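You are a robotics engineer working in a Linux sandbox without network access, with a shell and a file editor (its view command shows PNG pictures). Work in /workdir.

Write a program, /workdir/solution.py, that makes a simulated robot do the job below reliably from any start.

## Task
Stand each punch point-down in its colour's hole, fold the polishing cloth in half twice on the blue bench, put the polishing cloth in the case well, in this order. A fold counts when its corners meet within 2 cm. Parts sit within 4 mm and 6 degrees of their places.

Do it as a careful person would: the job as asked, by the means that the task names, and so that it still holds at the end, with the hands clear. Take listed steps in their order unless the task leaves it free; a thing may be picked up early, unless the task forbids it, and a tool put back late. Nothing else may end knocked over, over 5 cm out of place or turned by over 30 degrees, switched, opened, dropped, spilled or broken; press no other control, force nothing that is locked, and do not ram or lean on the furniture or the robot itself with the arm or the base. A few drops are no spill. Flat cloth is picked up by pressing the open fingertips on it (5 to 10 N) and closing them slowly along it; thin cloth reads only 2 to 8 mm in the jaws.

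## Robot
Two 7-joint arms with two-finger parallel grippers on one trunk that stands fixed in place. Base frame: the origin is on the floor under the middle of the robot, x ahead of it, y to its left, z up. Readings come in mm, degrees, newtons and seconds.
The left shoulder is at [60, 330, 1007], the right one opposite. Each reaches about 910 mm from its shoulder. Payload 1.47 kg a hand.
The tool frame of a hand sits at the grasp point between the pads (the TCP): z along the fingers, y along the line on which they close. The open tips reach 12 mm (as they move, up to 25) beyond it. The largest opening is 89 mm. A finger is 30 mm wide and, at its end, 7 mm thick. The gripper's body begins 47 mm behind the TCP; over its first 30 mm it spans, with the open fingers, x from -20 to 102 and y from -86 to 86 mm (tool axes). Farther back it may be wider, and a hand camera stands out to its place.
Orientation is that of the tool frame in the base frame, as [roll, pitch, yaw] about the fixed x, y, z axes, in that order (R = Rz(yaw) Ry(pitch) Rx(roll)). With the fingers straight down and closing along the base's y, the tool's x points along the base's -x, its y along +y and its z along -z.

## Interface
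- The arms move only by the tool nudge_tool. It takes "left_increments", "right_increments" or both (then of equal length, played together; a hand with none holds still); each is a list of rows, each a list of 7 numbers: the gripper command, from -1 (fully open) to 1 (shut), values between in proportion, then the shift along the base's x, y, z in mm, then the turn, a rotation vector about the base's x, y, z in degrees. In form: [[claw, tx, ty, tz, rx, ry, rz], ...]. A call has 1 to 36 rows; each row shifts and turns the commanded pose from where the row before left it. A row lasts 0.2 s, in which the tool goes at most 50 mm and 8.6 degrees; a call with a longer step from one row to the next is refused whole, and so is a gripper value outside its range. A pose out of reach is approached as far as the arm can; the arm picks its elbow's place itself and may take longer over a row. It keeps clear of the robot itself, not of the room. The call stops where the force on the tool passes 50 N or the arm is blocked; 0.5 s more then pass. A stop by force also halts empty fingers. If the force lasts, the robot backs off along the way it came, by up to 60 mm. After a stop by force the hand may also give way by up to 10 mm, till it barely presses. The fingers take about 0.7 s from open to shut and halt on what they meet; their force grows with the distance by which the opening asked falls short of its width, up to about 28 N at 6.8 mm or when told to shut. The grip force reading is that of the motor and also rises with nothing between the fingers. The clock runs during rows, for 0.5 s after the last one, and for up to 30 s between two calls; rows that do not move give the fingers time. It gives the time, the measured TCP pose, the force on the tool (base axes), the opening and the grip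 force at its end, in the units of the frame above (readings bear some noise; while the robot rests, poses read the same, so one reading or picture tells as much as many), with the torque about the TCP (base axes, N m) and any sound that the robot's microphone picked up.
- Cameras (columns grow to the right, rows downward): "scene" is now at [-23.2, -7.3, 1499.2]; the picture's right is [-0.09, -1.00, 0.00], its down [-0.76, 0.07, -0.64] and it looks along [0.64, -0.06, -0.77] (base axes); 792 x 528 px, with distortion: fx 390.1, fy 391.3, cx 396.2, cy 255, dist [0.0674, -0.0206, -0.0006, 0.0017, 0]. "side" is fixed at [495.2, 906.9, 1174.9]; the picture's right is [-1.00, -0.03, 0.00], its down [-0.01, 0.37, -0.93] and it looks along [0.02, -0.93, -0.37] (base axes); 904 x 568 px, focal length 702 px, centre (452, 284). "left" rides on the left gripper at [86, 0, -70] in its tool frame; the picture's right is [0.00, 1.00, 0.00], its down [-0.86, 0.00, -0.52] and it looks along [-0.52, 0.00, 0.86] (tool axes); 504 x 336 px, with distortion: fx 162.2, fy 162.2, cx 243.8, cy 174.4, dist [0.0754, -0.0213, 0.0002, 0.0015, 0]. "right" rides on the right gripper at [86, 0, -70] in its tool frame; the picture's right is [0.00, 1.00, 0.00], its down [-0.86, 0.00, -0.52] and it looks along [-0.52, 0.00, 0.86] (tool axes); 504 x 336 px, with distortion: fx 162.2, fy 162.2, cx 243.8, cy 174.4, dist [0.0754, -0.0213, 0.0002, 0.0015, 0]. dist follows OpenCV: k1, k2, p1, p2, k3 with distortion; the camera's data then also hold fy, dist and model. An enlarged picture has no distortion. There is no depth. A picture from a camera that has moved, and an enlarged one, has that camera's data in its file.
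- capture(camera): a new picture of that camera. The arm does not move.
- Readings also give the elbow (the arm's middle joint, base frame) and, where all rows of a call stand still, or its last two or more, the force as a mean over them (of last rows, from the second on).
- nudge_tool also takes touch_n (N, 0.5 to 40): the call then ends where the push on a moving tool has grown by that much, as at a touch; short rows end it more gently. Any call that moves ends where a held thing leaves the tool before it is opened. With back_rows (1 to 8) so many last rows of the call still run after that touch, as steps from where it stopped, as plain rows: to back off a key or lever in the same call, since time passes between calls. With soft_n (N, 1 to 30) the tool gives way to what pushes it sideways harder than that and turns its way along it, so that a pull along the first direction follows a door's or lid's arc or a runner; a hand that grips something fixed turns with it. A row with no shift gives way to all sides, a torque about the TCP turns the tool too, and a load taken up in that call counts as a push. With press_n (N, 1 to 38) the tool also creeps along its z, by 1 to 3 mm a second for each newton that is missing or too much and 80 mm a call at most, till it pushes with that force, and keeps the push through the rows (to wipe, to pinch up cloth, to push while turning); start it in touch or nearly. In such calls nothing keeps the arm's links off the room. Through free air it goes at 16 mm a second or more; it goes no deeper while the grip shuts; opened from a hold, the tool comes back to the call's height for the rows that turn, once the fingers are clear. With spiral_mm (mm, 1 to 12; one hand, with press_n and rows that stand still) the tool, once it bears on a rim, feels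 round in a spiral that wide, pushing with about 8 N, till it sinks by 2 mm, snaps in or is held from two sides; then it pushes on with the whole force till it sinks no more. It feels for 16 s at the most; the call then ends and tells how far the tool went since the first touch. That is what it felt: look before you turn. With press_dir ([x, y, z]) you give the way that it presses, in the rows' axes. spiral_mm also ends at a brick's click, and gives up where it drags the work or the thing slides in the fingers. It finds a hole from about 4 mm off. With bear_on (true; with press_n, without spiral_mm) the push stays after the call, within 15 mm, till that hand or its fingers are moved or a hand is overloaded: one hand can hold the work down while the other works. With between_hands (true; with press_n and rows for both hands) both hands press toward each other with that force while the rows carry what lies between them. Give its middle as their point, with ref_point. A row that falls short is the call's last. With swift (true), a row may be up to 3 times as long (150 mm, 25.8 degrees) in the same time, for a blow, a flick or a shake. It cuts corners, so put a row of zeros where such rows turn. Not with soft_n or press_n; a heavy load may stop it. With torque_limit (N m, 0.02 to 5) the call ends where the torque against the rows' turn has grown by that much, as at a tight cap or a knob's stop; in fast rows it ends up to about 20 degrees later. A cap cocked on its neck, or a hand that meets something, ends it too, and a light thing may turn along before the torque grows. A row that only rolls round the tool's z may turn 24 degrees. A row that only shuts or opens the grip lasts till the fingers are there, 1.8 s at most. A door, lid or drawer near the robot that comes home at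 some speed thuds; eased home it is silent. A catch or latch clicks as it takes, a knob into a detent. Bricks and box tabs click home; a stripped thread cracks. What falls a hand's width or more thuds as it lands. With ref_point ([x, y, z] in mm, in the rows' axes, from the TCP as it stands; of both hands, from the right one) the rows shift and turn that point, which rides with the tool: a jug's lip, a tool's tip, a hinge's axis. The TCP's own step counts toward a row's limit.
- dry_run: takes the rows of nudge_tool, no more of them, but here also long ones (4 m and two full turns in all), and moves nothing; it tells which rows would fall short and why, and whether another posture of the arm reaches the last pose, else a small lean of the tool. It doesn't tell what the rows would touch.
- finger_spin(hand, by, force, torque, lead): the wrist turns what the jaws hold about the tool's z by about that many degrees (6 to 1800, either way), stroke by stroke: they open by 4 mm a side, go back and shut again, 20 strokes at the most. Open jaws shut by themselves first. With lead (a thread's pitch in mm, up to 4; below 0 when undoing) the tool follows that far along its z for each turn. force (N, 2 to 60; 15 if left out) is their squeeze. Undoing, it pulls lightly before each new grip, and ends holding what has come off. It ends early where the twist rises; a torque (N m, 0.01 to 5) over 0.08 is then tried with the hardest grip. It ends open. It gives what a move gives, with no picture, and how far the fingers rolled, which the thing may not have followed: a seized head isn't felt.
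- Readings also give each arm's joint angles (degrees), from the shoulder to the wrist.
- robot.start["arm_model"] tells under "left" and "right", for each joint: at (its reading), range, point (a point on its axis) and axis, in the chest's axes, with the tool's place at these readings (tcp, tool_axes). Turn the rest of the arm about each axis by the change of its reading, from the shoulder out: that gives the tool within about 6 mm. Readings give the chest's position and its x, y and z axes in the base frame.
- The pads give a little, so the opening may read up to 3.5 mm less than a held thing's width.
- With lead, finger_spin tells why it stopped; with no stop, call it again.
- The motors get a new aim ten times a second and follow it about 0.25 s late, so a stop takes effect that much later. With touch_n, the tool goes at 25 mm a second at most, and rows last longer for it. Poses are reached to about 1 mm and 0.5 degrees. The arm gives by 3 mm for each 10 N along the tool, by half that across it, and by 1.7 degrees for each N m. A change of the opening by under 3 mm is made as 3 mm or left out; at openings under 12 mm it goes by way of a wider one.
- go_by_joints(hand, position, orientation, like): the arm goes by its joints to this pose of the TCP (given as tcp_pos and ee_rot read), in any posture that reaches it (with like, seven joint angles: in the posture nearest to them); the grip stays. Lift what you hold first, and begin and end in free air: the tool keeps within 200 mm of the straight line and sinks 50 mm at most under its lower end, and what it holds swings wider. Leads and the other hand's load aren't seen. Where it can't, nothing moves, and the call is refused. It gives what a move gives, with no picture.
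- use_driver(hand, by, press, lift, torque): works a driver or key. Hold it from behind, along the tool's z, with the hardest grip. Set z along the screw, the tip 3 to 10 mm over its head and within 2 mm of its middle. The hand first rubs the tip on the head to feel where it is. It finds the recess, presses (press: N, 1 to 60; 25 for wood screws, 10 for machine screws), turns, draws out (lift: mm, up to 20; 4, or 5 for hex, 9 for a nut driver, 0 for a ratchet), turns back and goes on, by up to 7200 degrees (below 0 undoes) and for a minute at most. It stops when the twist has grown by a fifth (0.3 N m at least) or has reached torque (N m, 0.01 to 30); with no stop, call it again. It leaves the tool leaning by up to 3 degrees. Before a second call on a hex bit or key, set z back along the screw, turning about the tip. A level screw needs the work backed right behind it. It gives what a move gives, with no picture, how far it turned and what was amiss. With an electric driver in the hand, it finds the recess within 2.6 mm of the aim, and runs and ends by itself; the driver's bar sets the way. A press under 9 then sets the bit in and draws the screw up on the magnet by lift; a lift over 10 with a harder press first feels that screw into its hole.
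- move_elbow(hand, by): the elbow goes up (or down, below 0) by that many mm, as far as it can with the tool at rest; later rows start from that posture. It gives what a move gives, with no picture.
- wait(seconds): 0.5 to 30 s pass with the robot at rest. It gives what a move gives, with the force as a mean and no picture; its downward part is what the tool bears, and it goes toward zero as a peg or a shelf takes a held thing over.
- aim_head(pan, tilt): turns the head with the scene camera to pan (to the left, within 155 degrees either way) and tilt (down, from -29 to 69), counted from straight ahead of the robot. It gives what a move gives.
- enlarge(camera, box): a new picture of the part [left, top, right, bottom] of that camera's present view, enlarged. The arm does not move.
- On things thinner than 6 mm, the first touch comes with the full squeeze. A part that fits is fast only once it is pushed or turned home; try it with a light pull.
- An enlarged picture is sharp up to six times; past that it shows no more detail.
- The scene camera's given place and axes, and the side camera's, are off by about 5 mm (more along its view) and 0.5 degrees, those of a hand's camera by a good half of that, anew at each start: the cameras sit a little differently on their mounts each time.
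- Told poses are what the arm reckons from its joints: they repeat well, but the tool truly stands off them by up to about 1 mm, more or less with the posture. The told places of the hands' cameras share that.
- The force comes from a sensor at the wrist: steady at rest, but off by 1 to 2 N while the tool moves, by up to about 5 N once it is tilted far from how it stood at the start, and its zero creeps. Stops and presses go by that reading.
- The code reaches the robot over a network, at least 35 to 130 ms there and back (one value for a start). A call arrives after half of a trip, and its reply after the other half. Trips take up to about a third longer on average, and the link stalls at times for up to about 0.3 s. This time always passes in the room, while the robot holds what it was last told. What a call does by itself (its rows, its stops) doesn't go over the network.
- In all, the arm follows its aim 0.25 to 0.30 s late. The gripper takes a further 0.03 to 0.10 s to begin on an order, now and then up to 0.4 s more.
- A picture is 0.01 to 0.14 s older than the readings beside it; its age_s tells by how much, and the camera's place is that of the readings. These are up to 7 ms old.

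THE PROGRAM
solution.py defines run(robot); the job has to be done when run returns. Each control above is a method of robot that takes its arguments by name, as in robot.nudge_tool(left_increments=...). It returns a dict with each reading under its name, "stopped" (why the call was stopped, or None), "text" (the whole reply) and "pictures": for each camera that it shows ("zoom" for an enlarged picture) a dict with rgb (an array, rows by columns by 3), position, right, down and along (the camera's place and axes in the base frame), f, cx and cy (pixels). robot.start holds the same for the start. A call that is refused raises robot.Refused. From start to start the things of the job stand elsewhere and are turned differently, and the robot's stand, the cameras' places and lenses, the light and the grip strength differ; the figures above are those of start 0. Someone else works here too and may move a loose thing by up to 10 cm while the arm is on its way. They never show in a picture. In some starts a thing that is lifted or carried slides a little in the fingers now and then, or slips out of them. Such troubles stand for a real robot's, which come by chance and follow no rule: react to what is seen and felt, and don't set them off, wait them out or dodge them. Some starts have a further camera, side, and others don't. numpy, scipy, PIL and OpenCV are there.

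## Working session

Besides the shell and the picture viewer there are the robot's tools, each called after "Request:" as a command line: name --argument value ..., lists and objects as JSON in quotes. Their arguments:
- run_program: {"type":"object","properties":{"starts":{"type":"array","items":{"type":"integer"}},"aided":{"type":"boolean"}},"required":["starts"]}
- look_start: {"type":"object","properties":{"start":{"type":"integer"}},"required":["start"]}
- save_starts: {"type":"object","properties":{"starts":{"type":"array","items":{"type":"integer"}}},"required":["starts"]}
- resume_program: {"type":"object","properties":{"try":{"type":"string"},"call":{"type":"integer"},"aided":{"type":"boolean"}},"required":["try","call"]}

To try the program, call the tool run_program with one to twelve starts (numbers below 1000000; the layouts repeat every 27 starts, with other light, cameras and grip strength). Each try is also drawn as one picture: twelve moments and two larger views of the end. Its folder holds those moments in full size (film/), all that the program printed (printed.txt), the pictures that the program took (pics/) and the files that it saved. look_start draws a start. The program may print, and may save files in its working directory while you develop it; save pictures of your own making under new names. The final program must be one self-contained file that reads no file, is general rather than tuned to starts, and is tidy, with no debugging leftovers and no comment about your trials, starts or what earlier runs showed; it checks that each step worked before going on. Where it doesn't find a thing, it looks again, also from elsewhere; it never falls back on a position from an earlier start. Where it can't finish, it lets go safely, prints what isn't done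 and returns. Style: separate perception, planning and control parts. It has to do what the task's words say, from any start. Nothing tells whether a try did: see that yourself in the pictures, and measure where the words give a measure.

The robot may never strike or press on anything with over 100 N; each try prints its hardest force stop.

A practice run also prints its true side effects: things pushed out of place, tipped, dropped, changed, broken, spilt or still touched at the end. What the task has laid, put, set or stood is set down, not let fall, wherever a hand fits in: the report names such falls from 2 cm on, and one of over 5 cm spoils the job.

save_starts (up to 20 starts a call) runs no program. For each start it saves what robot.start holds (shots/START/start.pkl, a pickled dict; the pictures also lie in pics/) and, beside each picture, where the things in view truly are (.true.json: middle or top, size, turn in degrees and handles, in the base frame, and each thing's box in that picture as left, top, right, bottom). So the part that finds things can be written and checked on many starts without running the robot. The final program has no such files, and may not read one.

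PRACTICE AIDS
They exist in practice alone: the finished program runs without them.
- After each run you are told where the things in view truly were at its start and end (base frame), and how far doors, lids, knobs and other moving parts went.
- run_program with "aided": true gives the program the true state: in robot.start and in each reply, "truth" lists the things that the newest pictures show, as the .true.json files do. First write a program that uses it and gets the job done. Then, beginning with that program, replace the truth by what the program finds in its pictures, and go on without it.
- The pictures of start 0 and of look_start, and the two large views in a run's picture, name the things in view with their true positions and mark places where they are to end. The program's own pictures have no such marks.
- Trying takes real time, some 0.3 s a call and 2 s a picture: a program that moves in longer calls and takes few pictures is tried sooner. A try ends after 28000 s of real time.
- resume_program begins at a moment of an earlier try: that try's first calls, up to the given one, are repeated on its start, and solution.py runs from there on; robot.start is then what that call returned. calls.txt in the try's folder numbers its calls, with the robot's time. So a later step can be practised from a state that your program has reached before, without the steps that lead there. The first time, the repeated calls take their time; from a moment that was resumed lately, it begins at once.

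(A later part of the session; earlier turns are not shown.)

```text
truly, at the start (base frame, mm): gift case middle [673.0, -53.0, 771.0], turned -103.0 degrees; white grip punch middle [599.0, -333.0, 802.0], turned -103.0 degrees; yellow grip punch middle [478.0, -305.0, 804.0], turned -103.0 degrees; orange grip punch middle [659.0, -347.0, 806.0], turned -103.0 degrees; red grip punch middle [539.0, -319.0, 808.0], turned -103.0 degrees; pink grip punch middle [690.0, -354.0, 810.0], turned -103.0 degrees; purple grip punch middle [448.0, -298.0, 812.0], turned -103.0 degrees; blue grip punch middle [569.0, -326.0, 814.0], turned -103.0 degrees; green grip punch middle [629.0, -340.0, 816.0], turned -103.0 degrees; black grip punch middle [508.0, -312.0, 818.0], turned -103.0 degrees; polishing cloth middle [555.0, 295.0, 756.0], its own corners [[577.0, 334.0, 741.0], [636.0, 249.0, 757.0], [625.0, 195.0, 741.0], [484.0, 318.0, 742.0]], 35% lying open; blue bench top [805.0, 100.0, 740.0], turned -90.0 degrees; case well top [655.0, -49.0, 746.0], turned -103.0 degrees
truly, at the end (base frame, mm): gift case middle [673.0, -53.0, 771.0], turned -103.0 degrees; white grip punch middle [793.0, 46.0, 802.0], turned -77.0 degrees; yellow grip punch middle [786.0, 15.0, 804.0], turned -126.0 degrees; orange grip punch middle [780.0, -14.0, 806.0], turned -129.0 degrees; red grip punch middle [772.0, -45.0, 808.0], turned -22.0 degrees; pink grip punch middle [765.0, -75.0, 810.0], turned -46.0 degrees; purple grip punch middle [758.0, -105.0, 812.0], turned -35.0 degrees; blue grip punch middle [751.0, -135.0, 814.0], turned -43.0 degrees; green grip punch middle [744.0, -165.0, 816.0], turned -13.0 degrees; black grip punch middle [737.0, -195.0, 818.0], turned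 -93.0 degrees; polishing cloth middle [622.0, 362.0, 745.0], its own corners [[553.0, 450.0, 745.0], [810.0, 309.0, 743.0], [684.0, 503.0, 741.0], [427.0, 372.0, 741.0]], 58% lying open; blue bench top [805.0, 100.0, 740.0], turned -90.0 degrees; case well top [655.0, -49.0, 746.0], turned -103.0 degrees
, 9, 291, 292, 294, 295] [7, 1, 1, 7] 
#784 1624 folded? [4.6, 5.0] 0.955
#790 1634 cloth [552.9, 596.6] | open 0.50 top 19 d [4, 8, 292, 292, 294, 294] [6, 1, 1, 6] 
#800 1651 cloth [555.0, 593.9] | open 0.52 top 15 d [5, 8, 290, 290, 293, 293] [6, 2, 1, 7] 
#806 1660 cloth [503.4, 598.9] | open 0.51 top 17 d [5, 9, 287, 289, 290, 292] [7, -7, -11, 7] 
#806 1660  offer 2.5 0.1 [297.0, 153.3]
#808 1667  hold (2.9, 27.9)
#810 1670  page 290.6 16.0 0.2
#816 1679 cloth [575.9, 598.4] | open 0.26 top 17 d [2, 9, 9, 12, 14, 15] 647,667,6 649,668,15 640,661,17 649,666,6 
#822 1687 cloth [575.7, 598.5] | open 0.26 top 17 d [2, 9, 9, 11, 13, 14] 647,668,6 649,668,15 640,662,16 648,666,6 
#822 1687 folded? [2.1, 5.2] 0.961
#824 1691 case [765.4, -75.5] 256.8
#824 1691 lay right [-162.0, -113.0]
#830 1704 cloth [428.5, 247.7] | open 0.27 top 17 d [3, 10, 10, 11, 15, 15] 497,319,6 499,319,16 490,312,17 499,317,6 
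#830 1704  offer 1.0 0.3 [149.1, 152.4]
#836 1713 cloth [428.5, 89.4] | open 0.28 top 17 d [2, 9, 9, 12, 15, 15] 496,162,6 498,162,15 489,155,17 498,161,6 
#836 1713  offer 0.8 0.7 [148.3, 152.5]
#841 1727  hold (8.8, 28.1)
#854 1760 case [765.5, -74.6] 256.9
#856 1762 cloth well [655.5, -48.9] None | open 0.16 top 62 d [9, 26, 29, 31, 44, 49] 609,377,1 635,389,8 639,381,7 592,390,16 [604.0, 314.0, 759.0]
#861 1769 cloth [598.9, 312.4] | open 0.16 top 62 d [9, 26, 29, 31, 44, 49] 609,377,1 635,389,8 639,381,7 592,390,16 
#861 1769 folded? [-32.2, 18.4] 0.654
#861 1769 folded? [-32.2, -129.1] 0.654
#861 1769 flat? 0.144 [96.1, 91.8, 145.1, 80.4]
#867 1780 cloth [447.4, 404.5] | open 0.17 top 52 d [8, 22, 26, 53, 71, 74] [1, 12, 12, 11] 
#867 1780 corner [532.1, 390.0] 179.3 9.6
#874 1798 cloth [717.6, 331.3] | open 0.21 top 58 d [12, 15, 21, 155, 161, 165] [1, 5, 15, 10] 
#874 1798 folded? [-23.2, -103.2] 0.694
#874 1798 flat? 0.190 [68.5, 161.5, 90.5, 167.3]
#880 1812 cloth [450.7, 406.4] | open 0.22 top 51 d [11, 18, 28, 160, 169, 174] [1, 11, 14, 11] 
#880 1812 corner [553.7, 412.9] 171.5 8.7
#888 1832 cloth [651.1, 340.7] | open 0.51 top 33 d [94, 255, 314]  
#888 1832 folded? [95.0, -49.1] 0.704
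#888 1832 flat? 0.483 [166.0, 182.2, 232.2, 237.2]
#895 1848 cloth [522.7, 396.9] | open 0.50 top 37 d [65, 251, 286]  
#895 1848 corner [670.7, 433.9] 213.4 14.2
#903 1869 cloth [619.8, 371.3] | open 0.58 top 25 d [141, 293, 388]  
Trouble: the cloth is not folded and in the well
Not done: the cloth does not lie folded in the well
sim 1872.4 real 5221 calls 905

start 224: the program ran to its end; ended at 1413 s after 712 calls; force stops 2, the hardest at 50 N; side effects: none; picture: runs/081_start224/film.png
truly, at the start (base frame, mm): gift case middle [686.0, -80.0, 771.0], turned 92.0 degrees; white grip punch middle [738.0, -379.0, 802.0], turned -80.0 degrees; yellow grip punch middle [616.0, -400.0, 804.0], turned -80.0 degrees; orange grip punch middle [799.0, -369.0, 806.0], turned -80.0 degrees; red grip punch middle [677.0, -390.0, 808.0], turned -80.0 degrees; pink grip punch middle [830.0, -364.0, 810.0], turned -80.0 degrees; purple grip punch middle [585.0, -406.0, 812.0], turned -80.0 degrees; blue grip punch middle [707.0, -385.0, 814.0], turned -80.0 degrees; green grip punch middle [768.0, -374.0, 816.0], turned -80.0 degrees; black grip punch middle [646.0, -395.0, 818.0], turned -80.0 degrees; polishing cloth middle [677.0, 242.0, 758.0], its own corners [[698.0, 310.0, 741.0], [770.0, 245.0, 741.0], [743.0, 148.0, 744.0], [597.0, 285.0, 741.0]], 35% lying open; blue bench top [855.0, 50.0, 740.0], turned -90.0 degrees; case well top [705.0, -79.0, 746.0], turned 92.0 degrees
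truly, at the end (base frame, mm): gift case middle [686.0, -80.0, 771.0], turned 92.0 degrees; white grip punch middle [597.0, -207.0, 802.0], turned -10.0 degrees; yellow grip punch middle [596.0, -176.0, 804.0], turned -1.0 degrees; orange grip punch middle [595.0, -145.0, 806.0], turned -9.0 degrees; red grip punch middle [593.0, -114.0, 808.0], turned -1.0 degrees; pink grip punch middle [592.0, -83.0, 810.0], turned 2.0 degrees; purple grip punch middle [591.0, -52.0, 812.0], turned 0.0 degrees; blue grip punch middle [590.0, -21.0, 814.0], turned -9.0 degrees; green grip punch middle [589.0, 10.0, 816.0], turned -9.0 degrees; black grip punch middle [587.0, 40.0, 818.0], turned -38.0 degrees; polishing cloth middle [703.0, -77.0, 750.0], its own corners [[767.0, -9.0, 747.0], [768.0, 1.0, 748.0], [761.0, 3.0, 749.0], [762.0, 0.0, 752.0]], 27% lying open; blue bench top [855.0, 50.0, 740.0], turned -90.0 degrees; case well top [705.0, -79.0, 746.0], turned 92.0 degrees
, 290.0, 274.7, 139.8]
#587 1180 cloth [538.7, 387.5] | open 0.62 top 34 d [140, 291, 387]  
#587 1180 corner [667.3, 346.4] 167.3 7.0
STOPPED 592 1195.8 stopped in row 14 (left hand): the force on the tool passed its limit at 50 N (the readings are from after the stop); the commanded pose is now the me
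#595 1200 cloth [629.6, 316.1] | open 0.97 top 9 d [281, 391, 423] [5, 1, 1, 1] 
#595 1200 folded? [148.7, 6.1] 0.920
#595 1200 flat? 0.943 [277.3, 287.7, 285.3, 287.8]
#617 1242 cloth [629.7, 315.5] | open 0.99 top 6 d [288, 405, 423] [2, 1, 1, 1] 
#617 1242 tent [631.0, 315.9] -56.9 [15.0, 15.0, 18.0, 25.0, 24.0, 17.0, 11.0, 8.0, 8.0]
#624 1259  hold (2.4, 27.4) (2.4, 28.0)
#634 1277 cloth [665.5, 261.2] | open 0.52 top 17 d [7, 9, 293, 298, 298, 303] [1, 2, 4, 1] 
#634 1277 folded? [4.6, 5.7] 0.964
#640 1287 cloth [599.5, 596.5] | open 0.51 top 17 d [7, 8, 293, 297, 299, 303] [1, 2, 4, 1] 
#650 1304 cloth [600.2, 595.9] | open 0.52 top 14 d [7, 8, 291, 296, 298, 303] [1, 2, 5, 1] 
#656 1313 cloth [556.8, 599.0] | open 0.51 top 14 d [8, 8, 287, 292, 293, 299] [-12, -10, 5, 1] 
#656 1313  offer 3.3 0.0 [297.8, 151.6]
#658 1320  hold (2.9, 27.8)
#660 1323  page 296.1 15.4 -0.7
#666 1333 cloth [629.8, 599.2] | open 0.27 top 16 d [5, 5, 6, 7, 9, 12] 698,666,10 705,670,7 702,667,4 706,668,1 
#672 1342 cloth [630.1, 599.2] | open 0.27 top 16 d [6, 6, 6, 7, 9, 12] 699,666,10 706,670,7 702,667,4 707,669,1 
#672 1342 folded? [1.6, 2.6] 0.977
#674 1346 case [590.9, -84.0] 92.5
#674 1346 lay right [162.0, -113.0]
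#681 1360 cloth [477.8, 203.8] | open 0.26 top 14 d [5, 6, 7, 8, 8, 13] 544,273,11 550,278,8 547,275,4 551,276,1 
#681 1360  offer 0.9 0.7 [147.6, 150.4]
#687 1370 cloth [476.7, 91.4] | open 0.27 top 14 d [5, 6, 7, 7, 9, 12] 543,160,10 550,165,8 547,162,4 551,163,1 
#687 1370  offer -0.5 0.5 [147.2, 150.6]
#692 1383  hold (6.4, 23.3)
#694 1388 travel short right [-122.1, 33.1, 6.5] ['right hand out of reach, approached as far as the arm can: row 1 (row 1: the arm is stretched; short by 11.0 mm and 7.0 degrees)']
#695 1389 travel short right [-120.9, 31.7, 6.1] ['right hand out of reach, approached as far as the arm can: row 1 (row 1: the arm is stretched; short by 11.0 mm and 7.0 degrees)']
#705 1406 case [592.8, -83.9] 92.2
#707 1407 cloth well [705.7, -79.5] (array([701., -81.]), -0.7) | open 0.27 top 23 d [4, 7, 7, 10, 11, 14] 767,-9,7 768,1,8 761,3,9 762,0,12 [703.0, -77.0, 750.0]
#707 1407 folded? [9.6, 11.5] 0.955
Done.
sim 1412.5 real 3597 calls 709

start 237: the program ran to its end; ended at 480 s after 281 calls; force stops 0; side effects: none; picture: runs/081_start237/film.png
truly, at the start (base frame, mm): gift case middle [616.0, -22.0, 771.0], turned 134.0 degrees; white grip punch middle [636.0, -292.0, 802.0], turned -86.0 degrees; yellow grip punch middle [512.0, -302.0, 804.0], turned -86.0 degrees; orange grip punch middle [698.0, -288.0, 806.0], turned -86.0 degrees; red grip punch middle [574.0, -297.0, 808.0], turned -86.0 degrees; pink grip punch middle [729.0, -285.0, 810.0], turned -86.0 degrees; purple grip punch middle [481.0, -304.0, 812.0], turned -86.0 degrees; blue grip punch middle [605.0, -295.0, 814.0], turned -86.0 degrees; green grip punch middle [667.0, -290.0, 816.0], turned -86.0 degrees; black grip punch middle [543.0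, -299.0, 818.0], turned -86.0 degrees; polishing cloth middle [542.0, 345.0, 756.0], its own corners [[575.0, 407.0, 741.0], [622.0, 341.0, 741.0], [567.0, 210.0, 741.0], [467.0, 394.0, 741.0]], 39% lying open; blue bench top [755.0, 150.0, 740.0], turned -90.0 degrees; case well top [630.0, -9.0, 746.0], turned 134.0 degrees
truly, at the end (base frame, mm): gift case middle [616.0, -22.0, 771.0], turned 134.0 degrees; white grip punch middle [635.0, -176.0, 802.0], turned -114.0 degrees; yellow grip punch middle [614.0, -154.0, 804.0], turned -114.0 degrees; orange grip punch middle [592.0, -132.0, 806.0], turned -113.0 degrees; red grip punch middle [571.0, -110.0, 808.0], turned -114.0 degrees; pink grip punch middle [549.0, -87.0, 810.0], turned -128.0 degrees; purple grip punch middle [527.0, -65.0, 812.0], turned -113.0 degrees; blue grip punch middle [506.0, -43.0, 814.0], turned -113.0 degrees; green grip punch middle [484.0, -21.0, 816.0], turned -114.0 degrees; black grip punch middle [463.0, 2.0, 818.0], turned -53.0 degrees; polishing cloth middle [632.0, -10.0, 749.0], its own corners [[732.0, -16.0, 749.0], [724.0, -16.0, 747.0], [729.0, -8.0, 752.0], [732.0, -16.0, 750.0]], 28% lying open; blue bench top [755.0, 150.0, 740.0], turned -90.0 degrees; case well top [630.0, -9.0, 746.0], turned 134.0 degrees
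#8 13 case [550.4, -85.3] 133.5
#14 24 mount left [1.9, -0.3, -0.1, -0.1, 0.1, 0.0]
#22 35 case [548.6, -84.9] 134.6
#28 46 mount right [0.2, -0.9, -5.5, -0.0, 0.0, 0.0]
#34 54 rack [605.5, -293.7] 4.7 9
#146 220 case [548.6, -87.4] 133.7
#151 225 cloth [530.4, 334.0] | open 0.39 top 54 d [81, 197, 209]  
#151 225 flat? 0.373 [234.7, 168.1, 116.3, 150.8]
#157 237 cloth [409.4, 434.2] | open 0.42 top 36 d [85, 177, 179]  
#157 237 corner [530.8, 421.0] 195.4 3.1
#164 254 cloth [553.1, 359.0] | open 0.66 top 16 d [170, 295, 417]  
#164 254 flat? 0.622 [288.6, 167.5, 255.2, 289.3]
#170 266 cloth [430.6, 426.8] | open 0.65 top 18 d [173, 292, 411]  
#170 266 corner [572.2, 443.1] 182.9 6.1
#177 284 cloth [551.8, 358.6] | open 0.98 top 7 d [287, 398, 421] [5, 1, 1, 1] 
#177 284 flat? 0.951 [286.6, 282.8, 285.5, 288.1]
#199 325 cloth [551.6, 358.2] | open 1.00 top 5 d [290, 410, 422] [2, 1, 1, 1] 
#199 325 tent [554.0, 358.1] -56.3 [12.0, 13.0, 16.0, 25.0, 24.0, 15.0, 7.0, 3.0, 2.0]
#208 349  hold (2.9, 18.0) (2.3, 18.9)
#218 368 cloth [590.1, 298.6] | open 0.52 top 16 d [5, 8, 292, 297, 299, 303] [4, 1, 1, 3] 
#218 368 folded? [5.8, 7.2] 0.961
#224 378 cloth [504.5, 599.5] | open 0.52 top 17 d [5, 9, 292, 296, 299, 303] [5, 1, 1, 3] 
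#234 394 cloth [505.9, 598.4] | open 0.52 top 14 d [5, 10, 291, 295, 299, 303] [5, 1, 1, 3] 
#240 402 cloth [462.1, 600.8] | open 0.51 top 13 d [5, 9, 286, 290, 293, 297] [5, 1, -11, -10] 
#240 402  offer 3.7 0.3 [291.5, 151.2]
#242 410  hold (2.9, 25.4)
#244 412  page 295.3 15.5 0.3
#250 421 cloth [538.7, 601.0] | open 0.27 top 16 d [4, 4, 4, 6, 7, 7] 608,671,2 612,671,1 607,670,6 614,671,4 
#256 429 cloth [539.8, 600.9] | open 0.27 top 13 d [4, 4, 4, 7, 7, 8] 608,671,2 612,670,1 607,670,6 615,671,4 
#256 429 folded? [2.6, 5.5] 0.974
#258 432 case [547.5, -87.4] 133.7
#258 432 lay left [-162.0, -113.0]
#264 443 cloth [383.5, 599.0] | open 0.28 top 11 d [4, 4, 4, 7, 7, 8] 450,671,2 454,670,1 449,670,6 457,671,4 
#264 443  offer 2.7 0.0 [152.5, 150.0]
#267 452  hold (5.2, 25.9)
#277 475 case [548.1, -86.9] 133.8
#279 477 cloth well [629.7, -8.7] (array([628., -10.]), -10.5) | open 0.28 top 19 d [1, 8, 9, 9, 9, 11] 732,-16,9 724,-16,7 729,-8,12 732,-16,10 [632.0, -10.0, 749.0]
#279 477 folded? [6.0, 10.3] 0.968
Done.
sim 480.1 real 909 calls 281

start 235: the program ran to its end; ended at 502 s after 279 calls; force stops 0; side effects: none; picture: runs/081_start235/film.png
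truly, at the start (base frame, mm): gift case middle [571.0, 83.0, 771.0], turned 8.0 degrees; white grip punch middle [508.0, -221.0, 802.0], turned -83.0 degrees; yellow grip punch middle [385.0, -236.0, 804.0], turned -83.0 degrees; orange grip punch middle [569.0, -214.0, 806.0], turned -83.0 degrees; red grip punch middle [446.0, -229.0, 808.0], turned -83.0 degrees; pink grip punch middle [600.0, -210.0, 810.0], turned -83.0 degrees; purple grip punch middle [354.0, -240.0, 812.0], turned -83.0 degrees; blue grip punch middle [477.0, -225.0, 814.0], turned -83.0 degrees; green grip punch middle [539.0, -217.0, 816.0], turned -83.0 degrees; black grip punch middle [415.0, -232.0, 818.0], turned -83.0 degrees; polishing cloth middle [519.0, 358.0, 756.0], its own corners [[519.0, 440.0, 741.0], [608.0, 387.0, 742.0], [606.0, 272.0, 741.0], [386.0, 326.0, 741.0]], 38% lying open; blue bench top [705.0, 150.0, 740.0], turned -90.0 degrees; case well top [574.0, 64.0, 746.0], turned 8.0 degrees; tempering block middle [477.0, -225.0, 771.0], turned 7.0 degrees
truly, at the end (base frame, mm): gift case middle [571.0, 83.0, 771.0], turned 8.0 degrees; white grip punch middle [435.0, 158.0, 802.0], turned -69.0 degrees; yellow grip punch middle [466.0, 163.0, 804.0], turned -69.0 degrees; orange grip punch middle [497.0, 167.0, 806.0], turned -70.0 degrees; red grip punch middle [527.0, 172.0, 808.0], turned -69.0 degrees; pink grip punch middle [558.0, 176.0, 810.0], turned -59.0 degrees; purple grip punch middle [589.0, 181.0, 812.0], turned -69.0 degrees; blue grip punch middle [619.0, 185.0, 814.0], turned -59.0 degrees; green grip punch middle [650.0, 190.0, 816.0], turned -52.0 degrees; black grip punch middle [681.0, 194.0, 818.0], turned -62.0 degrees; polishing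 cloth middle [578.0, 61.0, 750.0], its own corners [[663.0, 8.0, 749.0], [660.0, 7.0, 751.0], [653.0, 6.0, 747.0], [659.0, 4.0, 749.0]], 28% lying open; blue bench top [705.0, 150.0, 740.0], turned -90.0 degrees; case well top [574.0, 64.0, 746.0], turned 8.0 degrees
#8 12 case [556.4, 175.5] 8.5
#14 22 mount left [-0.2, 0.3, 0.7, 0.1, 0.0, 0.0]
#22 33 case [556.1, 177.2] 8.2
#28 44 mount right [0.5, -0.7, -0.7, 0.0, 0.1, -0.3]
#34 51 rack [476.0, -224.4] 7.0 9
#147 241 case [556.2, 174.9] 8.5
#152 247 cloth [512.2, 343.1] | open 0.38 top 54 d [104, 227, 230]  
#152 247 flat? 0.374 [128.2, 202.2, 123.3, 186.3]
#159 259 cloth [353.0, 491.1] | open 0.38 top 42 d [108, 216, 253]  
#159 259 corner [465.8, 472.0] 187.1 2.7
#166 278 cloth [501.1, 418.2] | open 0.66 top 15 d [171, 296, 418]  
#166 278 flat? 0.635 [289.4, 171.4, 256.2, 290.3]
#172 291 cloth [377.2, 486.9] | open 0.66 top 16 d [175, 293, 415]  
#172 291 corner [521.3, 498.2] 182.9 6.2
#179 309 cloth [502.3, 425.7] | open 0.98 top 6 d [288, 399, 421] [4, 1, 1, 1] 
#179 309 flat? 0.956 [286.4, 285.9, 284.8, 288.3]
#196 342 cloth [502.9, 429.0] | open 0.99 top 5 d [291, 405, 423] [3, 1, 1, 1] 
#196 342 tent [505.3, 429.5] -58.5 [26.0, 26.0, 28.0, 38.0, 37.0, 27.0, 15.0, 10.0, 8.0]
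#205 370  hold (2.7, 18.2) (2.4, 28.3)
#215 388 cloth [537.3, 369.0] | open 0.52 top 18 d [7, 8, 294, 298, 299, 303] [4, 1, 1, 3] 
#215 388 folded? [5.9, 7.6] 0.960
#221 398 cloth [452.3, 598.6] | open 0.52 top 18 d [6, 8, 294, 297, 299, 302] [4, 1, 1, 3] 
#231 414 cloth [453.8, 597.5] | open 0.52 top 16 d [5, 8, 293, 296, 298, 301] [4, 1, 1, 3] 
#237 423 cloth [409.7, 598.7] | open 0.51 top 15 d [5, 8, 291, 293, 296, 298] [4, 1, -9, -8] 
#237 423  offer 4.2 -0.9 [294.0, 152.6]
#239 431  hold (2.7, 28.5)
#241 434  page 294.5 14.8 -0.4
#247 443 cloth [484.0, 597.9] | open 0.27 top 16 d [4, 4, 6, 7, 8, 11] 560,666,2 563,664,1 554,668,6 562,669,4 
#253 451 cloth [484.3, 598.2] | open 0.27 top 16 d [4, 4, 6, 7, 8, 11] 560,666,2 563,664,1 554,668,6 562,669,4 
#253 451 folded? [3.3, 6.0] 0.978
#255 454 case [555.9, 175.0] 8.5
#255 454 lay left [162.0, -113.0]
#262 467 cloth [330.0, 598.0] | open 0.28 top 12 d [4, 4, 6, 7, 8, 11] 402,671,3 405,669,1 396,672,6 404,674,4 
#262 467  offer 2.4 -0.5 [151.7, 152.8]
#265 476  hold (5.1, 27.9)
#275 498 case [556.0, 175.1] 8.5
#277 499 cloth well [572.7, 63.4] (array([572.,  62.]), -10.1) | open 0.28 top 21 d [4, 4, 6, 7, 8, 10] 663,8,9 660,7,11 653,6,7 659,4,9 [578.0, 61.0, 750.0]
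#277 499 folded? [7.9, 9.0] 0.968
Done.
sim 501.9 real 990 calls 279

start 231: the program ran to its end; ended at 518 s after 303 calls; force stops 0; side effects: none; picture: runs/081_start231/film.png
truly, at the start (base frame, mm): gift case middle [594.0, 2.0, 771.0], turned 172.0 degrees; white grip punch middle [614.0, -276.0, 802.0], turned -72.0 degrees; yellow grip punch middle [496.0, -313.0, 804.0], turned -72.0 degrees; orange grip punch middle [674.0, -257.0, 806.0], turned -72.0 degrees; red grip punch middle [555.0, -295.0, 808.0], turned -72.0 degrees; pink grip punch middle [703.0, -248.0, 810.0], turned -72.0 degrees; purple grip punch middle [467.0, -323.0, 812.0], turned -72.0 degrees; blue grip punch middle [585.0, -285.0, 814.0], turned -72.0 degrees; green grip punch middle [644.0, -266.0, 816.0], turned -72.0 degrees; black grip punch middle [526.0, -304.0, 818.0], turned -72.0 degrees; polishing cloth middle [478.0, 325.0, 758.0], its own corners [[505.0, 393.0, 742.0], [584.0, 325.0, 753.0], [535.0, 239.0, 749.0], [368.0, 356.0, 741.0]], 37% lying open; blue bench top [755.0, 150.0, 740.0], turned -90.0 degrees; case well top [596.0, 21.0, 746.0], turned 172.0 degrees; tempering block middle [585.0, -285.0, 771.0], turned 18.0 degrees
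truly, at the end (base frame, mm): gift case middle [594.0, 2.0, 771.0], turned 172.0 degrees; white grip punch middle [704.0, -108.0, 802.0], turned -79.0 degrees; yellow grip punch middle [674.0, -104.0, 804.0], turned -56.0 degrees; orange grip punch middle [643.0, -100.0, 806.0], turned -64.0 degrees; red grip punch middle [612.0, -95.0, 808.0], turned -64.0 degrees; pink grip punch middle [581.0, -92.0, 810.0], turned -65.0 degrees; purple grip punch middle [551.0, -87.0, 812.0], turned -55.0 degrees; blue grip punch middle [520.0, -83.0, 814.0], turned -64.0 degrees; green grip punch middle [490.0, -79.0, 816.0], turned -64.0 degrees; black grip punch middle [458.0, -75.0, 818.0], turned -49.0 degrees; polishing cloth middle [599.0, 23.0, 752.0], its own corners [[673.0, 84.0, 751.0], [684.0, 78.0, 749.0], [683.0, 78.0, 747.0], [679.0, 63.0, 747.0]], 27% lying open; blue bench top [755.0, 150.0, 740.0], turned -90.0 degrees; case well top [596.0, 21.0, 746.0], turned 172.0 degrees
0.2, -0.1]
#22 34 case [583.5, -86.9] 172.3
#28 44 mount right [2.7, 3.5, 4.3, -0.1, 0.0, -0.1]
#34 54 rack [584.7, -285.6] 17.7 9
#91 134 case [581.0, -90.8] 172.4
#151 219 case [582.1, -91.8] 172.3
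#156 224 cloth [463.2, 316.0] | open 0.37 top 57 d [99, 204, 219]  
#156 224 flat? 0.362 [106.0, 196.4, 133.3, 201.1]
#163 234 cloth [438.1, 429.4] | open 0.42 top 58 d [81, 208, 263]  
#163 234 corner [570.1, 373.6] 166.2 10.6
#170 253 cloth [574.2, 393.7] | open 0.50 top 31 d [136, 286, 348]  
#170 253 flat? 0.488 [91.2, 298.2, 190.8, 287.2]
#177 265 cloth [406.2, 433.7] | open 0.52 top 34 d [143, 290, 332]  
#177 265 corner [499.2, 455.3] 212.1 13.6
#184 282 cloth [554.4, 365.9] | open 0.69 top 17 d [174, 302, 418]  
#184 282 flat? 0.655 [287.2, 170.8, 269.7, 289.1]
#190 294 cloth [447.7, 428.8] | open 0.67 top 24 d [175, 301, 406]  
#190 294 corner [594.1, 469.6] 191.5 9.9
#198 316 cloth [548.6, 369.7] | open 0.98 top 7 d [288, 396, 422] [1, 1, 4, 1] 
#198 316 flat? 0.952 [286.3, 287.2, 284.9, 286.9]
#220 356 cloth [547.5, 369.1] | open 1.00 top 5 d [291, 410, 423] [1, 1, 3, 1] 
#220 356 tent [548.7, 370.0] -56.3 [14.0, 15.0, 18.0, 27.0, 26.0, 16.0, 8.0, 5.0, 4.0]
#229 383  hold (2.7, 16.5) (2.3, 25.9)
#239 401 cloth [585.3, 312.6] | open 0.53 top 17 d [6, 7, 293, 297, 298, 302] [1, 3, 5, 4] 
#239 401 folded? [4.8, 6.8] 0.967
#245 411 cloth [502.6, 599.5] | open 0.52 top 16 d [6, 7, 293, 297, 299, 303] [1, 3, 5, 4] 
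#255 426 cloth [503.6, 598.3] | open 0.52 top 12 d [6, 7, 291, 295, 297, 301] [1, 3, 5, 5] 
#261 435 cloth [460.2, 600.1] | open 0.51 top 13 d [6, 9, 286, 290, 293, 298] [-12, -9, 5, 4] 
#261 435  offer 3.3 0.0 [294.3, 150.2]
#263 443  hold (2.7, 26.3)
#265 446  page 294.7 14.8 0.5
#271 456 cloth [533.8, 599.2] | open 0.27 top 15 d [4, 5, 6, 6, 9, 10] 600,671,7 610,672,6 605,671,3 608,669,3 
#277 463 cloth [534.1, 599.5] | open 0.27 top 14 d [4, 5, 6, 7, 8, 10] 601,671,7 611,672,6 605,671,3 608,669,3 
#277 463 folded? [3.1, 3.6] 0.979
#279 467 case [582.1, -92.0] 172.3
#279 467 lay left [-162.0, -113.0]
#286 479 cloth [378.8, 599.5] | open 0.27 top 11 d [4, 4, 5, 6, 9, 10] 444,672,6 454,673,5 449,672,3 452,670,3 
#286 479  offer 0.6 -0.5 [150.7, 150.6]
#289 487  hold (5.7, 25.8)
#299 512 case [582.3, -91.7] 172.3
#301 513 cloth well [597.3, 20.3] (array([599.,  19.]), -11.8) | open 0.27 top 46 d [2, 12, 13, 16, 16, 22] 673,84,11 684,78,9 683,78,7 679,63,7 [599.0, 23.0, 752.0]
#301 513 folded? [7.3, 8.5] 0.951
Done.
sim 518.0 real 994 calls 303

start 242: the program ran to its end; ended at 682 s after 403 calls; force stops 0; side effects: none; picture: runs/081_start242/film.png
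truly, at the start (base frame, mm): gift case middle [638.0, -37.0, 771.0], turned -125.0 degrees; white grip punch middle [604.0, -287.0, 802.0], turned -93.0 degrees; yellow grip punch middle [481.0, -281.0, 804.0], turned -93.0 degrees; orange grip punch middle [667.0, -290.0, 806.0], turned -93.0 degrees; red grip punch middle [543.0, -284.0, 808.0], turned -93.0 degrees; pink grip punch middle [697.0, -291.0, 810.0], turned -93.0 degrees; purple grip punch middle [450.0, -280.0, 812.0], turned -93.0 degrees; blue grip punch middle [574.0, -286.0, 814.0], turned -93.0 degrees; green grip punch middle [636.0, -288.0, 816.0], turned -93.0 degrees; black grip punch middle [512.0, -283.0, 818.0], turned -93.0 degrees; polishing cloth middle [548.0, 299.0, 759.0], its own corners [[544.0, 366.0, 741.0], [618.0, 337.0, 757.0], [624.0, 197.0, 741.0], [468.0, 305.0, 741.0]], 33% lying open; blue bench top [755.0, 100.0, 740.0], turned -90.0 degrees; case well top [622.0, -26.0, 746.0], turned -125.0 degrees
truly, at the end (base frame, mm): gift case middle [638.0, -37.0, 771.0], turned -125.0 degrees; white grip punch middle [786.0, 11.0, 802.0], turned 38.0 degrees; yellow grip punch middle [768.0, -14.0, 804.0], turned -45.0 degrees; orange grip punch middle [750.0, -39.0, 806.0], turned -52.0 degrees; red grip punch middle [733.0, -65.0, 808.0], turned -45.0 degrees; pink grip punch middle [715.0, -90.0, 810.0], turned -34.0 degrees; purple grip punch middle [698.0, -115.0, 812.0], turned -58.0 degrees; blue grip punch middle [680.0, -141.0, 814.0], turned -68.0 degrees; green grip punch middle [662.0, -167.0, 816.0], turned -69.0 degrees; black grip punch middle [644.0, -192.0, 818.0], turned -90.0 degrees; polishing cloth middle [623.0, -23.0, 749.0], its own corners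 [[606.0, 75.0, 750.0], [607.0, 73.0, 747.0], [602.0, 70.0, 753.0], [605.0, 75.0, 752.0]], 27% lying open; blue bench top [755.0, 100.0, 740.0], turned -90.0 degrees; case well top [622.0, -26.0, 746.0], turned -125.0 degrees
=0, inset=7.9) [666.8, -290.3] 63.7 6.0
#232 348  lower [0.2, 0.1, 0.8] [-0.6, -0.2, 2.8]
#234 351  took 11.5
#235 355  upright [true [667.0, -290.0, 869.0] tilt 0] white
#237 359  tap 0 49.8 [0.5, -0.6, -0.2]
#244 370 rack [573.7, -285.3] -3.0 1
#260 399 case [716.5, -89.8] 235.1
#265 405 cloth [541.6, 278.5] | open 0.34 top 51 d [81, 186, 188]  
#265 405 flat? 0.329 [222.5, 179.8, 142.5, 110.7]
#271 415 cloth [396.3, 430.1] | open 0.34 top 43 d [51, 174, 196]  
#271 415 corner [507.9, 409.2] 187.8 3.4
#278 433 cloth [554.4, 350.3] | open 0.64 top 17 d [153, 294, 421]  
#278 433 flat? 0.605 [287.3, 150.1, 267.2, 288.5]
#284 446 cloth [426.4, 424.6] | open 0.63 top 20 d [152, 286, 409]  
#284 446 corner [560.1, 447.9] 188.0 5.4
#291 464 cloth [552.4, 358.1] | open 0.98 top 9 d [289, 398, 422] [9, 1, 1, 1] 
#291 464 flat? 0.953 [286.7, 285.9, 283.1, 288.9]
#313 504 cloth [552.4, 358.2] | open 1.00 top 5 d [291, 410, 421] [5, 1, 1, 1] 
#313 504 tent [554.8, 359.0] -56.6 [13.0, 13.0, 16.0, 22.0, 22.0, 13.0, 6.0, 2.0, 1.0]
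#322 531  hold (2.5, 21.7) (2.5, 19.4)
#332 551 cloth [600.8, 285.0] | open 0.52 top 18 d [5, 8, 294, 297, 298, 301] [6, 1, 1, 3] 
#332 551 folded? [5.8, 5.8] 0.965
#338 562 cloth [503.8, 597.6] | open 0.51 top 18 d [5, 8, 295, 298, 299, 302] [5, 1, 1, 3] 
#348 578 cloth [504.6, 596.2] | open 0.52 top 15 d [4, 8, 293, 296, 297, 300] [6, 1, 1, 3] 
#354 586 cloth [459.6, 600.0] | open 0.51 top 14 d [3, 8, 289, 291, 292, 294] [6, 1, -13, -12] 
#354 586  offer 1.8 -1.2 [291.4, 151.5]
#356 594  hold (2.8, 28.1)
#358 597  page 293.7 16.9 0.2
#364 606 cloth [534.2, 598.2] | open 0.27 top 16 d [5, 5, 6, 6, 8, 9] 606,666,6 609,664,1 603,663,8 611,664,7 
#370 615 cloth [534.5, 598.2] | open 0.27 top 15 d [5, 6, 6, 7, 7, 9] 606,666,6 610,664,1 604,662,8 611,663,7 
#370 615 folded? [2.1, 4.9] 0.974
#372 619 case [716.9, -90.0] 235.1
#372 619 lay right [-162.0, -113.0]
#379 633 cloth [380.2, 280.3] | open 0.26 top 11 d [5, 5, 6, 6, 8, 9] 447,354,6 450,352,1 444,350,8 452,352,7 
#379 633  offer 0.0 0.0 [151.5, 151.2]
#385 642 cloth [381.9, 89.0] | open 0.27 top 11 d [5, 5, 6, 6, 8, 9] 448,164,6 451,162,1 445,160,8 453,162,7 
#385 642  offer 1.6 0.1 [151.6, 150.8]
#390 656  hold (5.6, 27.3)
#399 677 case [715.6, -90.1] 235.1
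#401 678 cloth well [623.0, -25.4] (array([624., -27.]), -13.1) | open 0.27 top 20 d [2, 4, 6, 6, 7, 8] 606,75,10 607,73,7 602,70,13 605,75,12 [623.0, -23.0, 749.0]
#401 678 folded? [4.1, 4.4] 0.980
Done.
sim 682.1 real 1267 calls 403

start 210: the program ran to its end; ended at 507 s after 282 calls; force stops 0; side effects: none; picture: runs/081_start210/film.png
truly, at the start (base frame, mm): gift case middle [616.0, -22.0, 771.0], turned 134.0 degrees; white grip punch middle [636.0, -292.0, 802.0], turned -86.0 degrees; yellow grip punch middle [512.0, -302.0, 804.0], turned -86.0 degrees; orange grip punch middle [698.0, -288.0, 806.0], turned -86.0 degrees; red grip punch middle [574.0, -297.0, 808.0], turned -86.0 degrees; pink grip punch middle [729.0, -285.0, 810.0], turned -86.0 degrees; purple grip punch middle [481.0, -304.0, 812.0], turned -86.0 degrees; blue grip punch middle [605.0, -295.0, 814.0], turned -86.0 degrees; green grip punch middle [667.0, -290.0, 816.0], turned -86.0 degrees; black grip punch middle [543.0, -299.0, 818.0], turned -86.0 degrees; polishing cloth middle [542.0, 345.0, 756.0], its own corners [[575.0, 407.0, 741.0], [622.0, 341.0, 741.0], [567.0, 210.0, 741.0], [467.0, 394.0, 741.0]], 39% lying open; blue bench top [755.0, 150.0, 740.0], turned -90.0 degrees; case well top [630.0, -9.0, 746.0], turned 134.0 degrees
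truly, at the end (base frame, mm): gift case middle [616.0, -22.0, 771.0], turned 134.0 degrees; white grip punch middle [635.0, -176.0, 802.0], turned -114.0 degrees; yellow grip punch middle [614.0, -154.0, 804.0], turned -114.0 degrees; orange grip punch middle [592.0, -132.0, 806.0], turned -113.0 degrees; red grip punch middle [571.0, -110.0, 808.0], turned -114.0 degrees; pink grip punch middle [549.0, -87.0, 810.0], turned -129.0 degrees; purple grip punch middle [528.0, -65.0, 812.0], turned -114.0 degrees; blue grip punch middle [506.0, -43.0, 814.0], turned -113.0 degrees; green grip punch middle [484.0, -21.0, 816.0], turned -113.0 degrees; black grip punch middle [463.0, 2.0, 818.0], turned -53.0 degrees; polishing cloth middle [633.0, -8.0, 752.0], its own corners [[729.0, -3.0, 752.0], [734.0, -16.0, 750.0], [732.0, -16.0, 749.0], [727.0, -18.0, 747.0]], 27% lying open; blue bench top [755.0, 150.0, 740.0], turned -90.0 degrees; case well top [630.0, -9.0, 746.0], turned 134.0 degrees
#8 13 case [548.9, -88.5] 134.0
#14 24 mount left [-1.1, 0.4, -2.0, -0.2, -0.1, -0.0]
#22 34 case [549.5, -84.7] 134.2
#28 44 mount right [2.9, 2.9, 5.6, 0.0, 0.1, -0.0]
#34 53 rack [604.6, -295.3] 4.3 9
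#146 229 case [548.4, -86.8] 134.2
#151 236 cloth [528.3, 334.8] | open 0.39 top 54 d [81, 197, 209]  
#151 236 flat? 0.372 [234.6, 167.1, 120.7, 147.3]
#157 248 cloth [406.9, 436.4] | open 0.41 top 41 d [95, 174, 185]  
#157 248 corner [527.4, 426.4] 197.9 2.8
#164 266 cloth [531.9, 348.9] | open 0.75 top 15 d [151, 292, 425]  
#164 266 flat? 0.707 [335.9, 128.1, 284.3, 287.7]
#170 278 cloth [438.1, 428.9] | open 0.75 top 15 d [154, 291, 424]  
#170 278 corner [599.2, 412.8] 169.4 10.9
#178 298 cloth [549.6, 361.0] | open 0.98 top 6 d [288, 398, 421] [1, 1, 1, 1] 
#178 298 flat? 0.948 [283.8, 286.0, 285.8, 285.2]
#200 340 cloth [548.7, 360.7] | open 1.00 top 5 d [289, 409, 424] [1, 1, 1, 1] 
#200 340 tent [550.3, 361.7] -56.6 [13.0, 13.0, 16.0, 25.0, 25.0, 15.0, 7.0, 3.0, 2.0]
#209 367  hold (2.7, 13.8) (2.3, 22.3)
#219 387 cloth [586.1, 305.3] | open 0.53 top 15 d [6, 7, 293, 298, 299, 304] [1, 3, 2, 1] 
#219 387 folded? [3.1, 6.6] 0.970
#225 398 cloth [500.3, 596.5] | open 0.52 top 16 d [7, 7, 293, 298, 299, 304] [1, 3, 2, 1] 
#235 414 cloth [502.0, 596.2] | open 0.52 top 10 d [6, 6, 292, 297, 297, 302] [1, 3, 2, 1] 
#241 423 cloth [459.1, 598.6] | open 0.51 top 11 d [6, 8, 288, 293, 295, 300] [-11, -8, 2, 1] 
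#241 423  offer 4.2 0.2 [296.1, 149.4]
#243 432  hold (2.7, 22.1)
#245 435  page 293.6 13.2 -0.8
#251 446 cloth [532.3, 597.8] | open 0.27 top 15 d [5, 5, 5, 7, 8, 10] 601,670,6 610,671,3 603,669,2 607,667,1 
#257 454 cloth [533.2, 597.8] | open 0.27 top 15 d [5, 5, 5, 7, 9, 10] 601,670,6 610,671,3 603,669,2 608,667,1 
#257 454 folded? [3.3, 3.6] 0.980
#259 458 case [548.5, -86.7] 134.2
#259 458 lay left [-162.0, -113.0]
#265 471 cloth [379.5, 598.3] | open 0.28 top 12 d [5, 5, 5, 7, 9, 9] 446,673,6 455,673,3 448,671,2 453,669,1 
#265 471  offer 1.7 0.0 [150.5, 150.0]
#268 479  hold (5.5, 22.0)
#278 502 case [548.5, -86.6] 134.1
#280 504 cloth well [629.7, -8.0] (array([630., -10.]), -10.1) | open 0.27 top 46 d [2, 6, 8, 14, 14, 16] 729,-3,12 734,-16,10 732,-16,9 727,-18,7 [633.0, -8.0, 752.0]
#280 504 folded? [8.1, 10.9] 0.953
Done.
sim 507.4 real 984 calls 282
```

```bash
cd /workdir && cut -c1-210 runs/081_start221/printed.txt | grep -v "flat?\| corner \|offer" | head -120
```

```text
#8 12 case [766.6, -74.2] 257.0
#14 22 mount left [0.3, -2.1, 4.0, -0.0, 0.0, 0.1]
#22 32 case [765.0, -75.5] 256.7
#28 42 mount right [-0.0, -1.4, -0.5, 0.0, 0.1, -0.3]
#34 50 rack [569.2, -325.6] -13.1 9
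#108 164 rack [569.4, -325.8] -13.2 3
#110 167 case [766.5, -73.2] 257.0
#112 170 holes red red
#154 238 case [765.2, -75.5] 256.8
#159 244 cloth [544.2, 279.8] | open 0.35 top 54 d [57, 168, 187]  
#165 256 cloth [456.8, 413.1] | open 0.36 top 52 d [65, 144, 149]  
#172 275 cloth [599.8, 335.5] | open 0.69 top 15 d [166, 302, 416]  
#178 287 cloth [494.6, 400.8] | open 0.68 top 22 d [167, 289, 408]  
#185 304 cloth [599.5, 337.9] | open 0.99 top 10 d [289, 399, 422] [7, 1, 1, 1] 
#207 344 cloth [600.3, 336.2] | open 1.00 top 6 d [290, 410, 422] [4, 1, 1, 1] 
#207 344 tent [602.3, 336.9] -56.2 [14.0, 15.0, 18.0, 28.0, 27.0, 18.0, 11.0, 8.0, 7.0]
#215 373  hold (2.9, 18.6) (2.4, 28.1)
#225 393 cloth [627.8, 296.8] | open 0.52 top 17 d [7, 8, 293, 297, 297, 301] [7, 1, 1, 3] 
#225 393 folded? [4.7, 4.9] 0.966
#231 403 cloth [552.0, 599.4] | open 0.52 top 17 d [7, 9, 291, 296, 297, 302] [7, 1, 1, 3] 
#241 420 cloth [553.6, 598.3] | open 0.52 top 14 d [7, 9, 291, 296, 296, 301] [7, 1, 1, 3] 
#247 431 cloth [510.4, 599.4] | open 0.51 top 13 d [6, 9, 289, 292, 294, 298] [7, 1, -10, -10] 
#249 439  hold (2.9, 27.7)
#251 442  page 292.6 13.6 -0.2
#257 452 cloth [584.6, 598.3] | open 0.26 top 16 d [4, 5, 6, 7, 10, 12] 658,670,5 661,669,1 652,667,8 661,670,7 
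#263 460 cloth [585.3, 598.6] | open 0.26 top 16 d [4, 4, 6, 7, 9, 11] 658,670,4 661,670,1 652,667,7 661,670,7 
#263 460 folded? [1.9, 3.1] 0.975
#265 464 case [764.9, -75.6] 257.0
#265 464 lay right [-162.0, -113.0]
#271 476 cloth [428.2, 247.4] | open 0.26 top 12 d [4, 5, 6, 6, 9, 10] 498,321,5 501,320,1 493,318,7 502,321,7 
#277 486 cloth [428.5, 90.4] | open 0.28 top 11 d [4, 4, 5, 7, 10, 11] 498,165,4 501,164,1 492,162,7 501,165,6 
#282 499  hold (5.9, 27.1)
#295 529 case [765.5, -74.9] 256.9
#297 531 cloth well [655.4, -49.3] None | open 0.18 top 63 d [19, 25, 26, 36, 49, 61] [1, 1, 1, 1] [616.0, 304.0, 763.0]
#302 538 cloth [616.7, 304.1] | open 0.18 top 63 d [19, 25, 26, 36, 49, 61] [1, 1, 1, 1] 
#302 538 folded? [-12.3, -0.3] 0.751
#302 538 folded? [-12.3, -147.8] 0.751
#308 553 cloth [413.3, 409.0] | open 0.18 top 56 d [13, 18, 28, 40, 45, 58] 440,350,1 456,342,1 402,364,1 414,359,1 
#315 570 cloth [721.8, 304.6] | open 0.26 top 41 d [4, 46, 46, 68, 99, 101] [1, 1, 1, 1] 
#315 570 folded? [-7.0, -123.9] 0.872
#321 582 cloth [452.8, 412.6] | open 0.26 top 35 d [4, 47, 48, 61, 96, 98] [1, 1, -16, 1] 
#329 602 cloth [710.0, 318.1] | open 0.28 top 26 d [4, 26, 28, 30, 53, 58] 619,311,1 623,285,11 615,337,2 614,341,1 
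#329 602 folded? [20.4, -126.3] 0.831
#335 613 cloth [454.4, 407.7] | open 0.29 top 22 d [2, 27, 28, 28, 54, 55] 432,495,1 407,486,11 457,506,3 458,505,1 
#342 631 cloth [700.0, 322.3] | open 0.31 top 22 d [2, 13, 51, 52, 63, 64] [5, 3, 3, 1] 
#342 631 folded? [17.6, -123.8] 0.875
#348 641 cloth [462.7, 406.1] | open 0.30 top 24 d [1, 13, 53, 54, 64, 65] [5, 2, 2, 1] 
#355 659 cloth [699.4, 321.7] | open 0.31 top 23 d [3, 15, 52, 55, 65, 68] [6, 2, 2, 1] 
#355 659 folded? [21.7, -124.2] 0.866
#362 670 cloth [462.4, 408.4] | open 0.30 top 23 d [2, 15, 55, 56, 67, 69] [5, 1, 3, 1] 
#369 688 cloth [697.2, 320.9] | open 0.31 top 23 d [2, 19, 54, 56, 71, 73] [6, 3, 2, 1] 
#369 688 folded? [23.7, -122.7] 0.851
#375 697 cloth [464.0, 405.4] | open 0.31 top 22 d [2, 19, 56, 56, 72, 72] [5, 2, 3, 1] 
#382 715 cloth [697.5, 323.7] | open 0.31 top 20 d [4, 22, 53, 57, 73, 77] [4, 2, 2, 1] 
#382 715 folded? [23.9, -120.9] 0.853
#388 726 cloth [463.8, 407.3] | open 0.32 top 19 d [3, 21, 54, 57, 73, 76] [4, 1, 3, 1] 
#395 745 cloth [698.2, 322.8] | open 0.31 top 21 d [4, 20, 55, 59, 74, 78] [5, 3, 2, 1] 
#395 745 folded? [23.8, -119.5] 0.854
#402 757 cloth [467.0, 406.4] | open 0.32 top 20 d [4, 20, 56, 60, 74, 78] [4, 2, 2, 1] 
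#409 774 cloth [695.5, 320.3] | open 0.32 top 23 d [4, 20, 62, 66, 80, 84] [5, 3, 2, 1] 
#409 774 folded? [27.4, -115.7] 0.835
#415 796  hold (4.8, 27.4)
#425 813 cloth [596.3, 284.6] | open 0.21 top 48 d [21, 24, 30, 56, 64, 84] [1, 8, 1, 1] 
#425 813 folded? [-5.9, -124.9] 0.701
#432 826 cloth [416.1, 414.8] | open 0.25 top 22 d [17, 46, 48, 69, 86, 97] [-62, -1, -55, -46] 
#439 844 cloth [703.1, 330.0] | open 0.31 top 16 d [9, 13, 33, 41, 45, 54] 613,326,2 613,313,2 603,357,4 600,365,1 
#439 844 folded? [14.0, -118.8] 0.894
#445 855 cloth [465.9, 409.1] | open 0.31 top 16 d [9, 12, 35, 43, 47, 55] 443,495,3 431,492,3 473,512,5 480,516,1 
#452 874 cloth [663.5, 315.5] | open 0.40 top 42 d [2, 30, 256, 257, 270, 271] [5, 19, 3, 1] 
#452 874 folded? [1.9, -3.2] 0.756
#459 886 cloth [521.2, 405.0] | open 0.41 top 34 d [3, 31, 258, 258, 274, 275] [1, 10, 4, 1] 
#466 905 cloth [641.1, 302.6] | open 0.52 top 19 d [7, 15, 283, 288, 289, 294] [2, 16, 2, 1] 
#466 905 folded? [-0.6, 5.2] 0.958
#472 916 cloth [552.6, 594.5] | open 0.49 top 19 d [6, 16, 288, 293, 294, 299] [1, 16, 2, 1] 
#478 926 cloth [507.6, 599.8] | open 0.51 top 15 d [6, 16, 290, 293, 294, 297] [-5, 11, 2, 1] 
#480 934  hold (2.9, 27.3)
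#482 937  page 293.4 13.8 1.1
#488 946 cloth [581.2, 598.8] | open 0.26 top 28 d [5, 17, 19, 47, 47, 48] 650,666,19 626,629,4 653,668,2 649,671,1 
#494 955 cloth [581.6, 599.5] | open 0.26 top 25 d [6, 10, 13, 46, 47, 47] 652,668,13 625,631,5 654,668,3 649,671,1 
#494 955 folded? [1.3, 3.7] 0.955
#496 958 case [765.5, -75.5] 256.9
#496 958 lay right [-162.0, -113.0]
#503 972 cloth [430.9, 247.4] | open 0.26 top 26 d [6, 12, 14, 46, 47, 48] 498,319,14 473,281,5 500,319,2 495,323,1 
#509 982 cloth [427.7, 89.6] | open 0.25 top 23 d [6, 12, 14, 47, 47, 47] 495,162,14 469,124,5 497,162,2 492,165,1 
#514 994  hold (5.3, 27.5)
#527 1025 case [765.5, -74.7] 256.9
#529 1027 cloth well [655.4, -49.1] None | open 0.18 top 63 d [14, 37, 37, 51, 68, 80] [1, 1, 3, 11] [609.0, 307.0, 760.0]
#534 1034 cloth [612.5, 303.6] | open 0.18 top 63 d [14, 37, 37, 51, 68, 80] [1, 1, 3, 11] 
#534 1034 folded? [-12.0, -9.6] 0.794
#534 1034 folded? [-12.0, -157.1] 0.794
#540 1049 cloth [439.7, 417.3] | open 0.22 top 37 d [27, 28, 40, 64, 65, 86] [-15, -2, 5, 6] 
#548 1070 cloth [707.4, 308.8] | open 0.28 top 17 d [9, 10, 16, 17, 22, 25] 611,319,12 610,326,5 602,311,1 603,302,1 
#548 1070 folded? [7.9, -132.1] 0.896
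#555 1084 cloth [458.3, 408.3] | open 0.28 top 13 d [11, 18, 18, 23, 33, 34] 363,410,11 361,417,3 355,401,-3 370,393,-18 
#562 1101 cloth [705.3, 316.7] | open 0.29 top 15 d [6, 12, 17, 19, 22, 25] 609,332,13 609,339,3 601,322,2 600,316,1 
#562 1101 folded? [8.2, -131.7] 0.911
#569 1114 cloth [460.3, 406.7] | open 0.29 top 15 d [12, 19, 20, 20, 32, 35] 364,408,13 363,415,3 358,396,-2 370,390,-16 
#576 1132 cloth [703.9, 317.1] | open 0.28 top 14 d [6, 12, 18, 20, 23, 27] 610,334,13 609,342,4 600,324,2 598,318,1 
#576 1132 folded? [7.5, -130.4] 0.906
#582 1143 cloth [457.6, 409.0] | open 0.29 top 14 d [6, 10, 17, 19, 23, 25] 452,504,11 458,507,4 439,510,2 433,511,1 
#589 1161 cloth [706.5, 324.5] | open 0.29 top 21 d [6, 11, 24, 24, 32, 32] 728,419,8 728,418,2 707,429,1 697,424,1 
#589 1161 folded? [2.3, -129.5] 0.933
#595 1171 cloth [457.0, 407.4] | open 0.29 top 21 d [6, 11, 24, 24, 31, 31] 459,504,8 460,504,2 437,510,1 429,502,1 
#602 1189 cloth [705.8, 327.3] | open 0.29 top 21 d [6, 10, 25, 27, 32, 34] 730,421,8 729,421,2 706,430,1 697,425,1 
#602 1189 folded? [2.6, -129.8] 0.932
#608 1215  hold (3.5, 11.9)
#618 1231 cloth [580.9, 278.2] | open 0.22 top 61 d [41, 107, 137]  
#618 1231 folded? [-1.8, -127.5] 0.761
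#624 1248 cloth [455.0, 413.1] | open 0.25 top 41 d [38, 100, 127]  
#632 1268 cloth [690.4, 324.3] | open 0.31 top 28 d [68, 106, 158]  
#632 1268 folded? [4.1, -93.9] 0.838
#638 1282 cloth [452.3, 406.9] | open 0.32 top 24 d [62, 104, 150]  
#646 1304 cloth [630.6, 351.5] | open 0.47 top 43 d [85, 279, 280]  
#646 1304 folded? [18.4, 39.3] 0.707
#652 1319 cloth [531.2, 419.0] | open 0.47 top 46 d [81, 244, 247]  
#660 1341 cloth [653.0, 342.2] | open 0.38 top 36 d [88, 269, 275]  
#660 1341 folded? [-3.0, 39.6] 0.626
#666 1350 cloth [545.2, 402.7] | open 0.38 top 30 d [89, 263, 305]  
#673 1369 cloth [633.3, 329.2] | open 0.41 top 30 d [117, 259, 316]  
#673 1369 folded? [11.7, 65.5] 0.583
```

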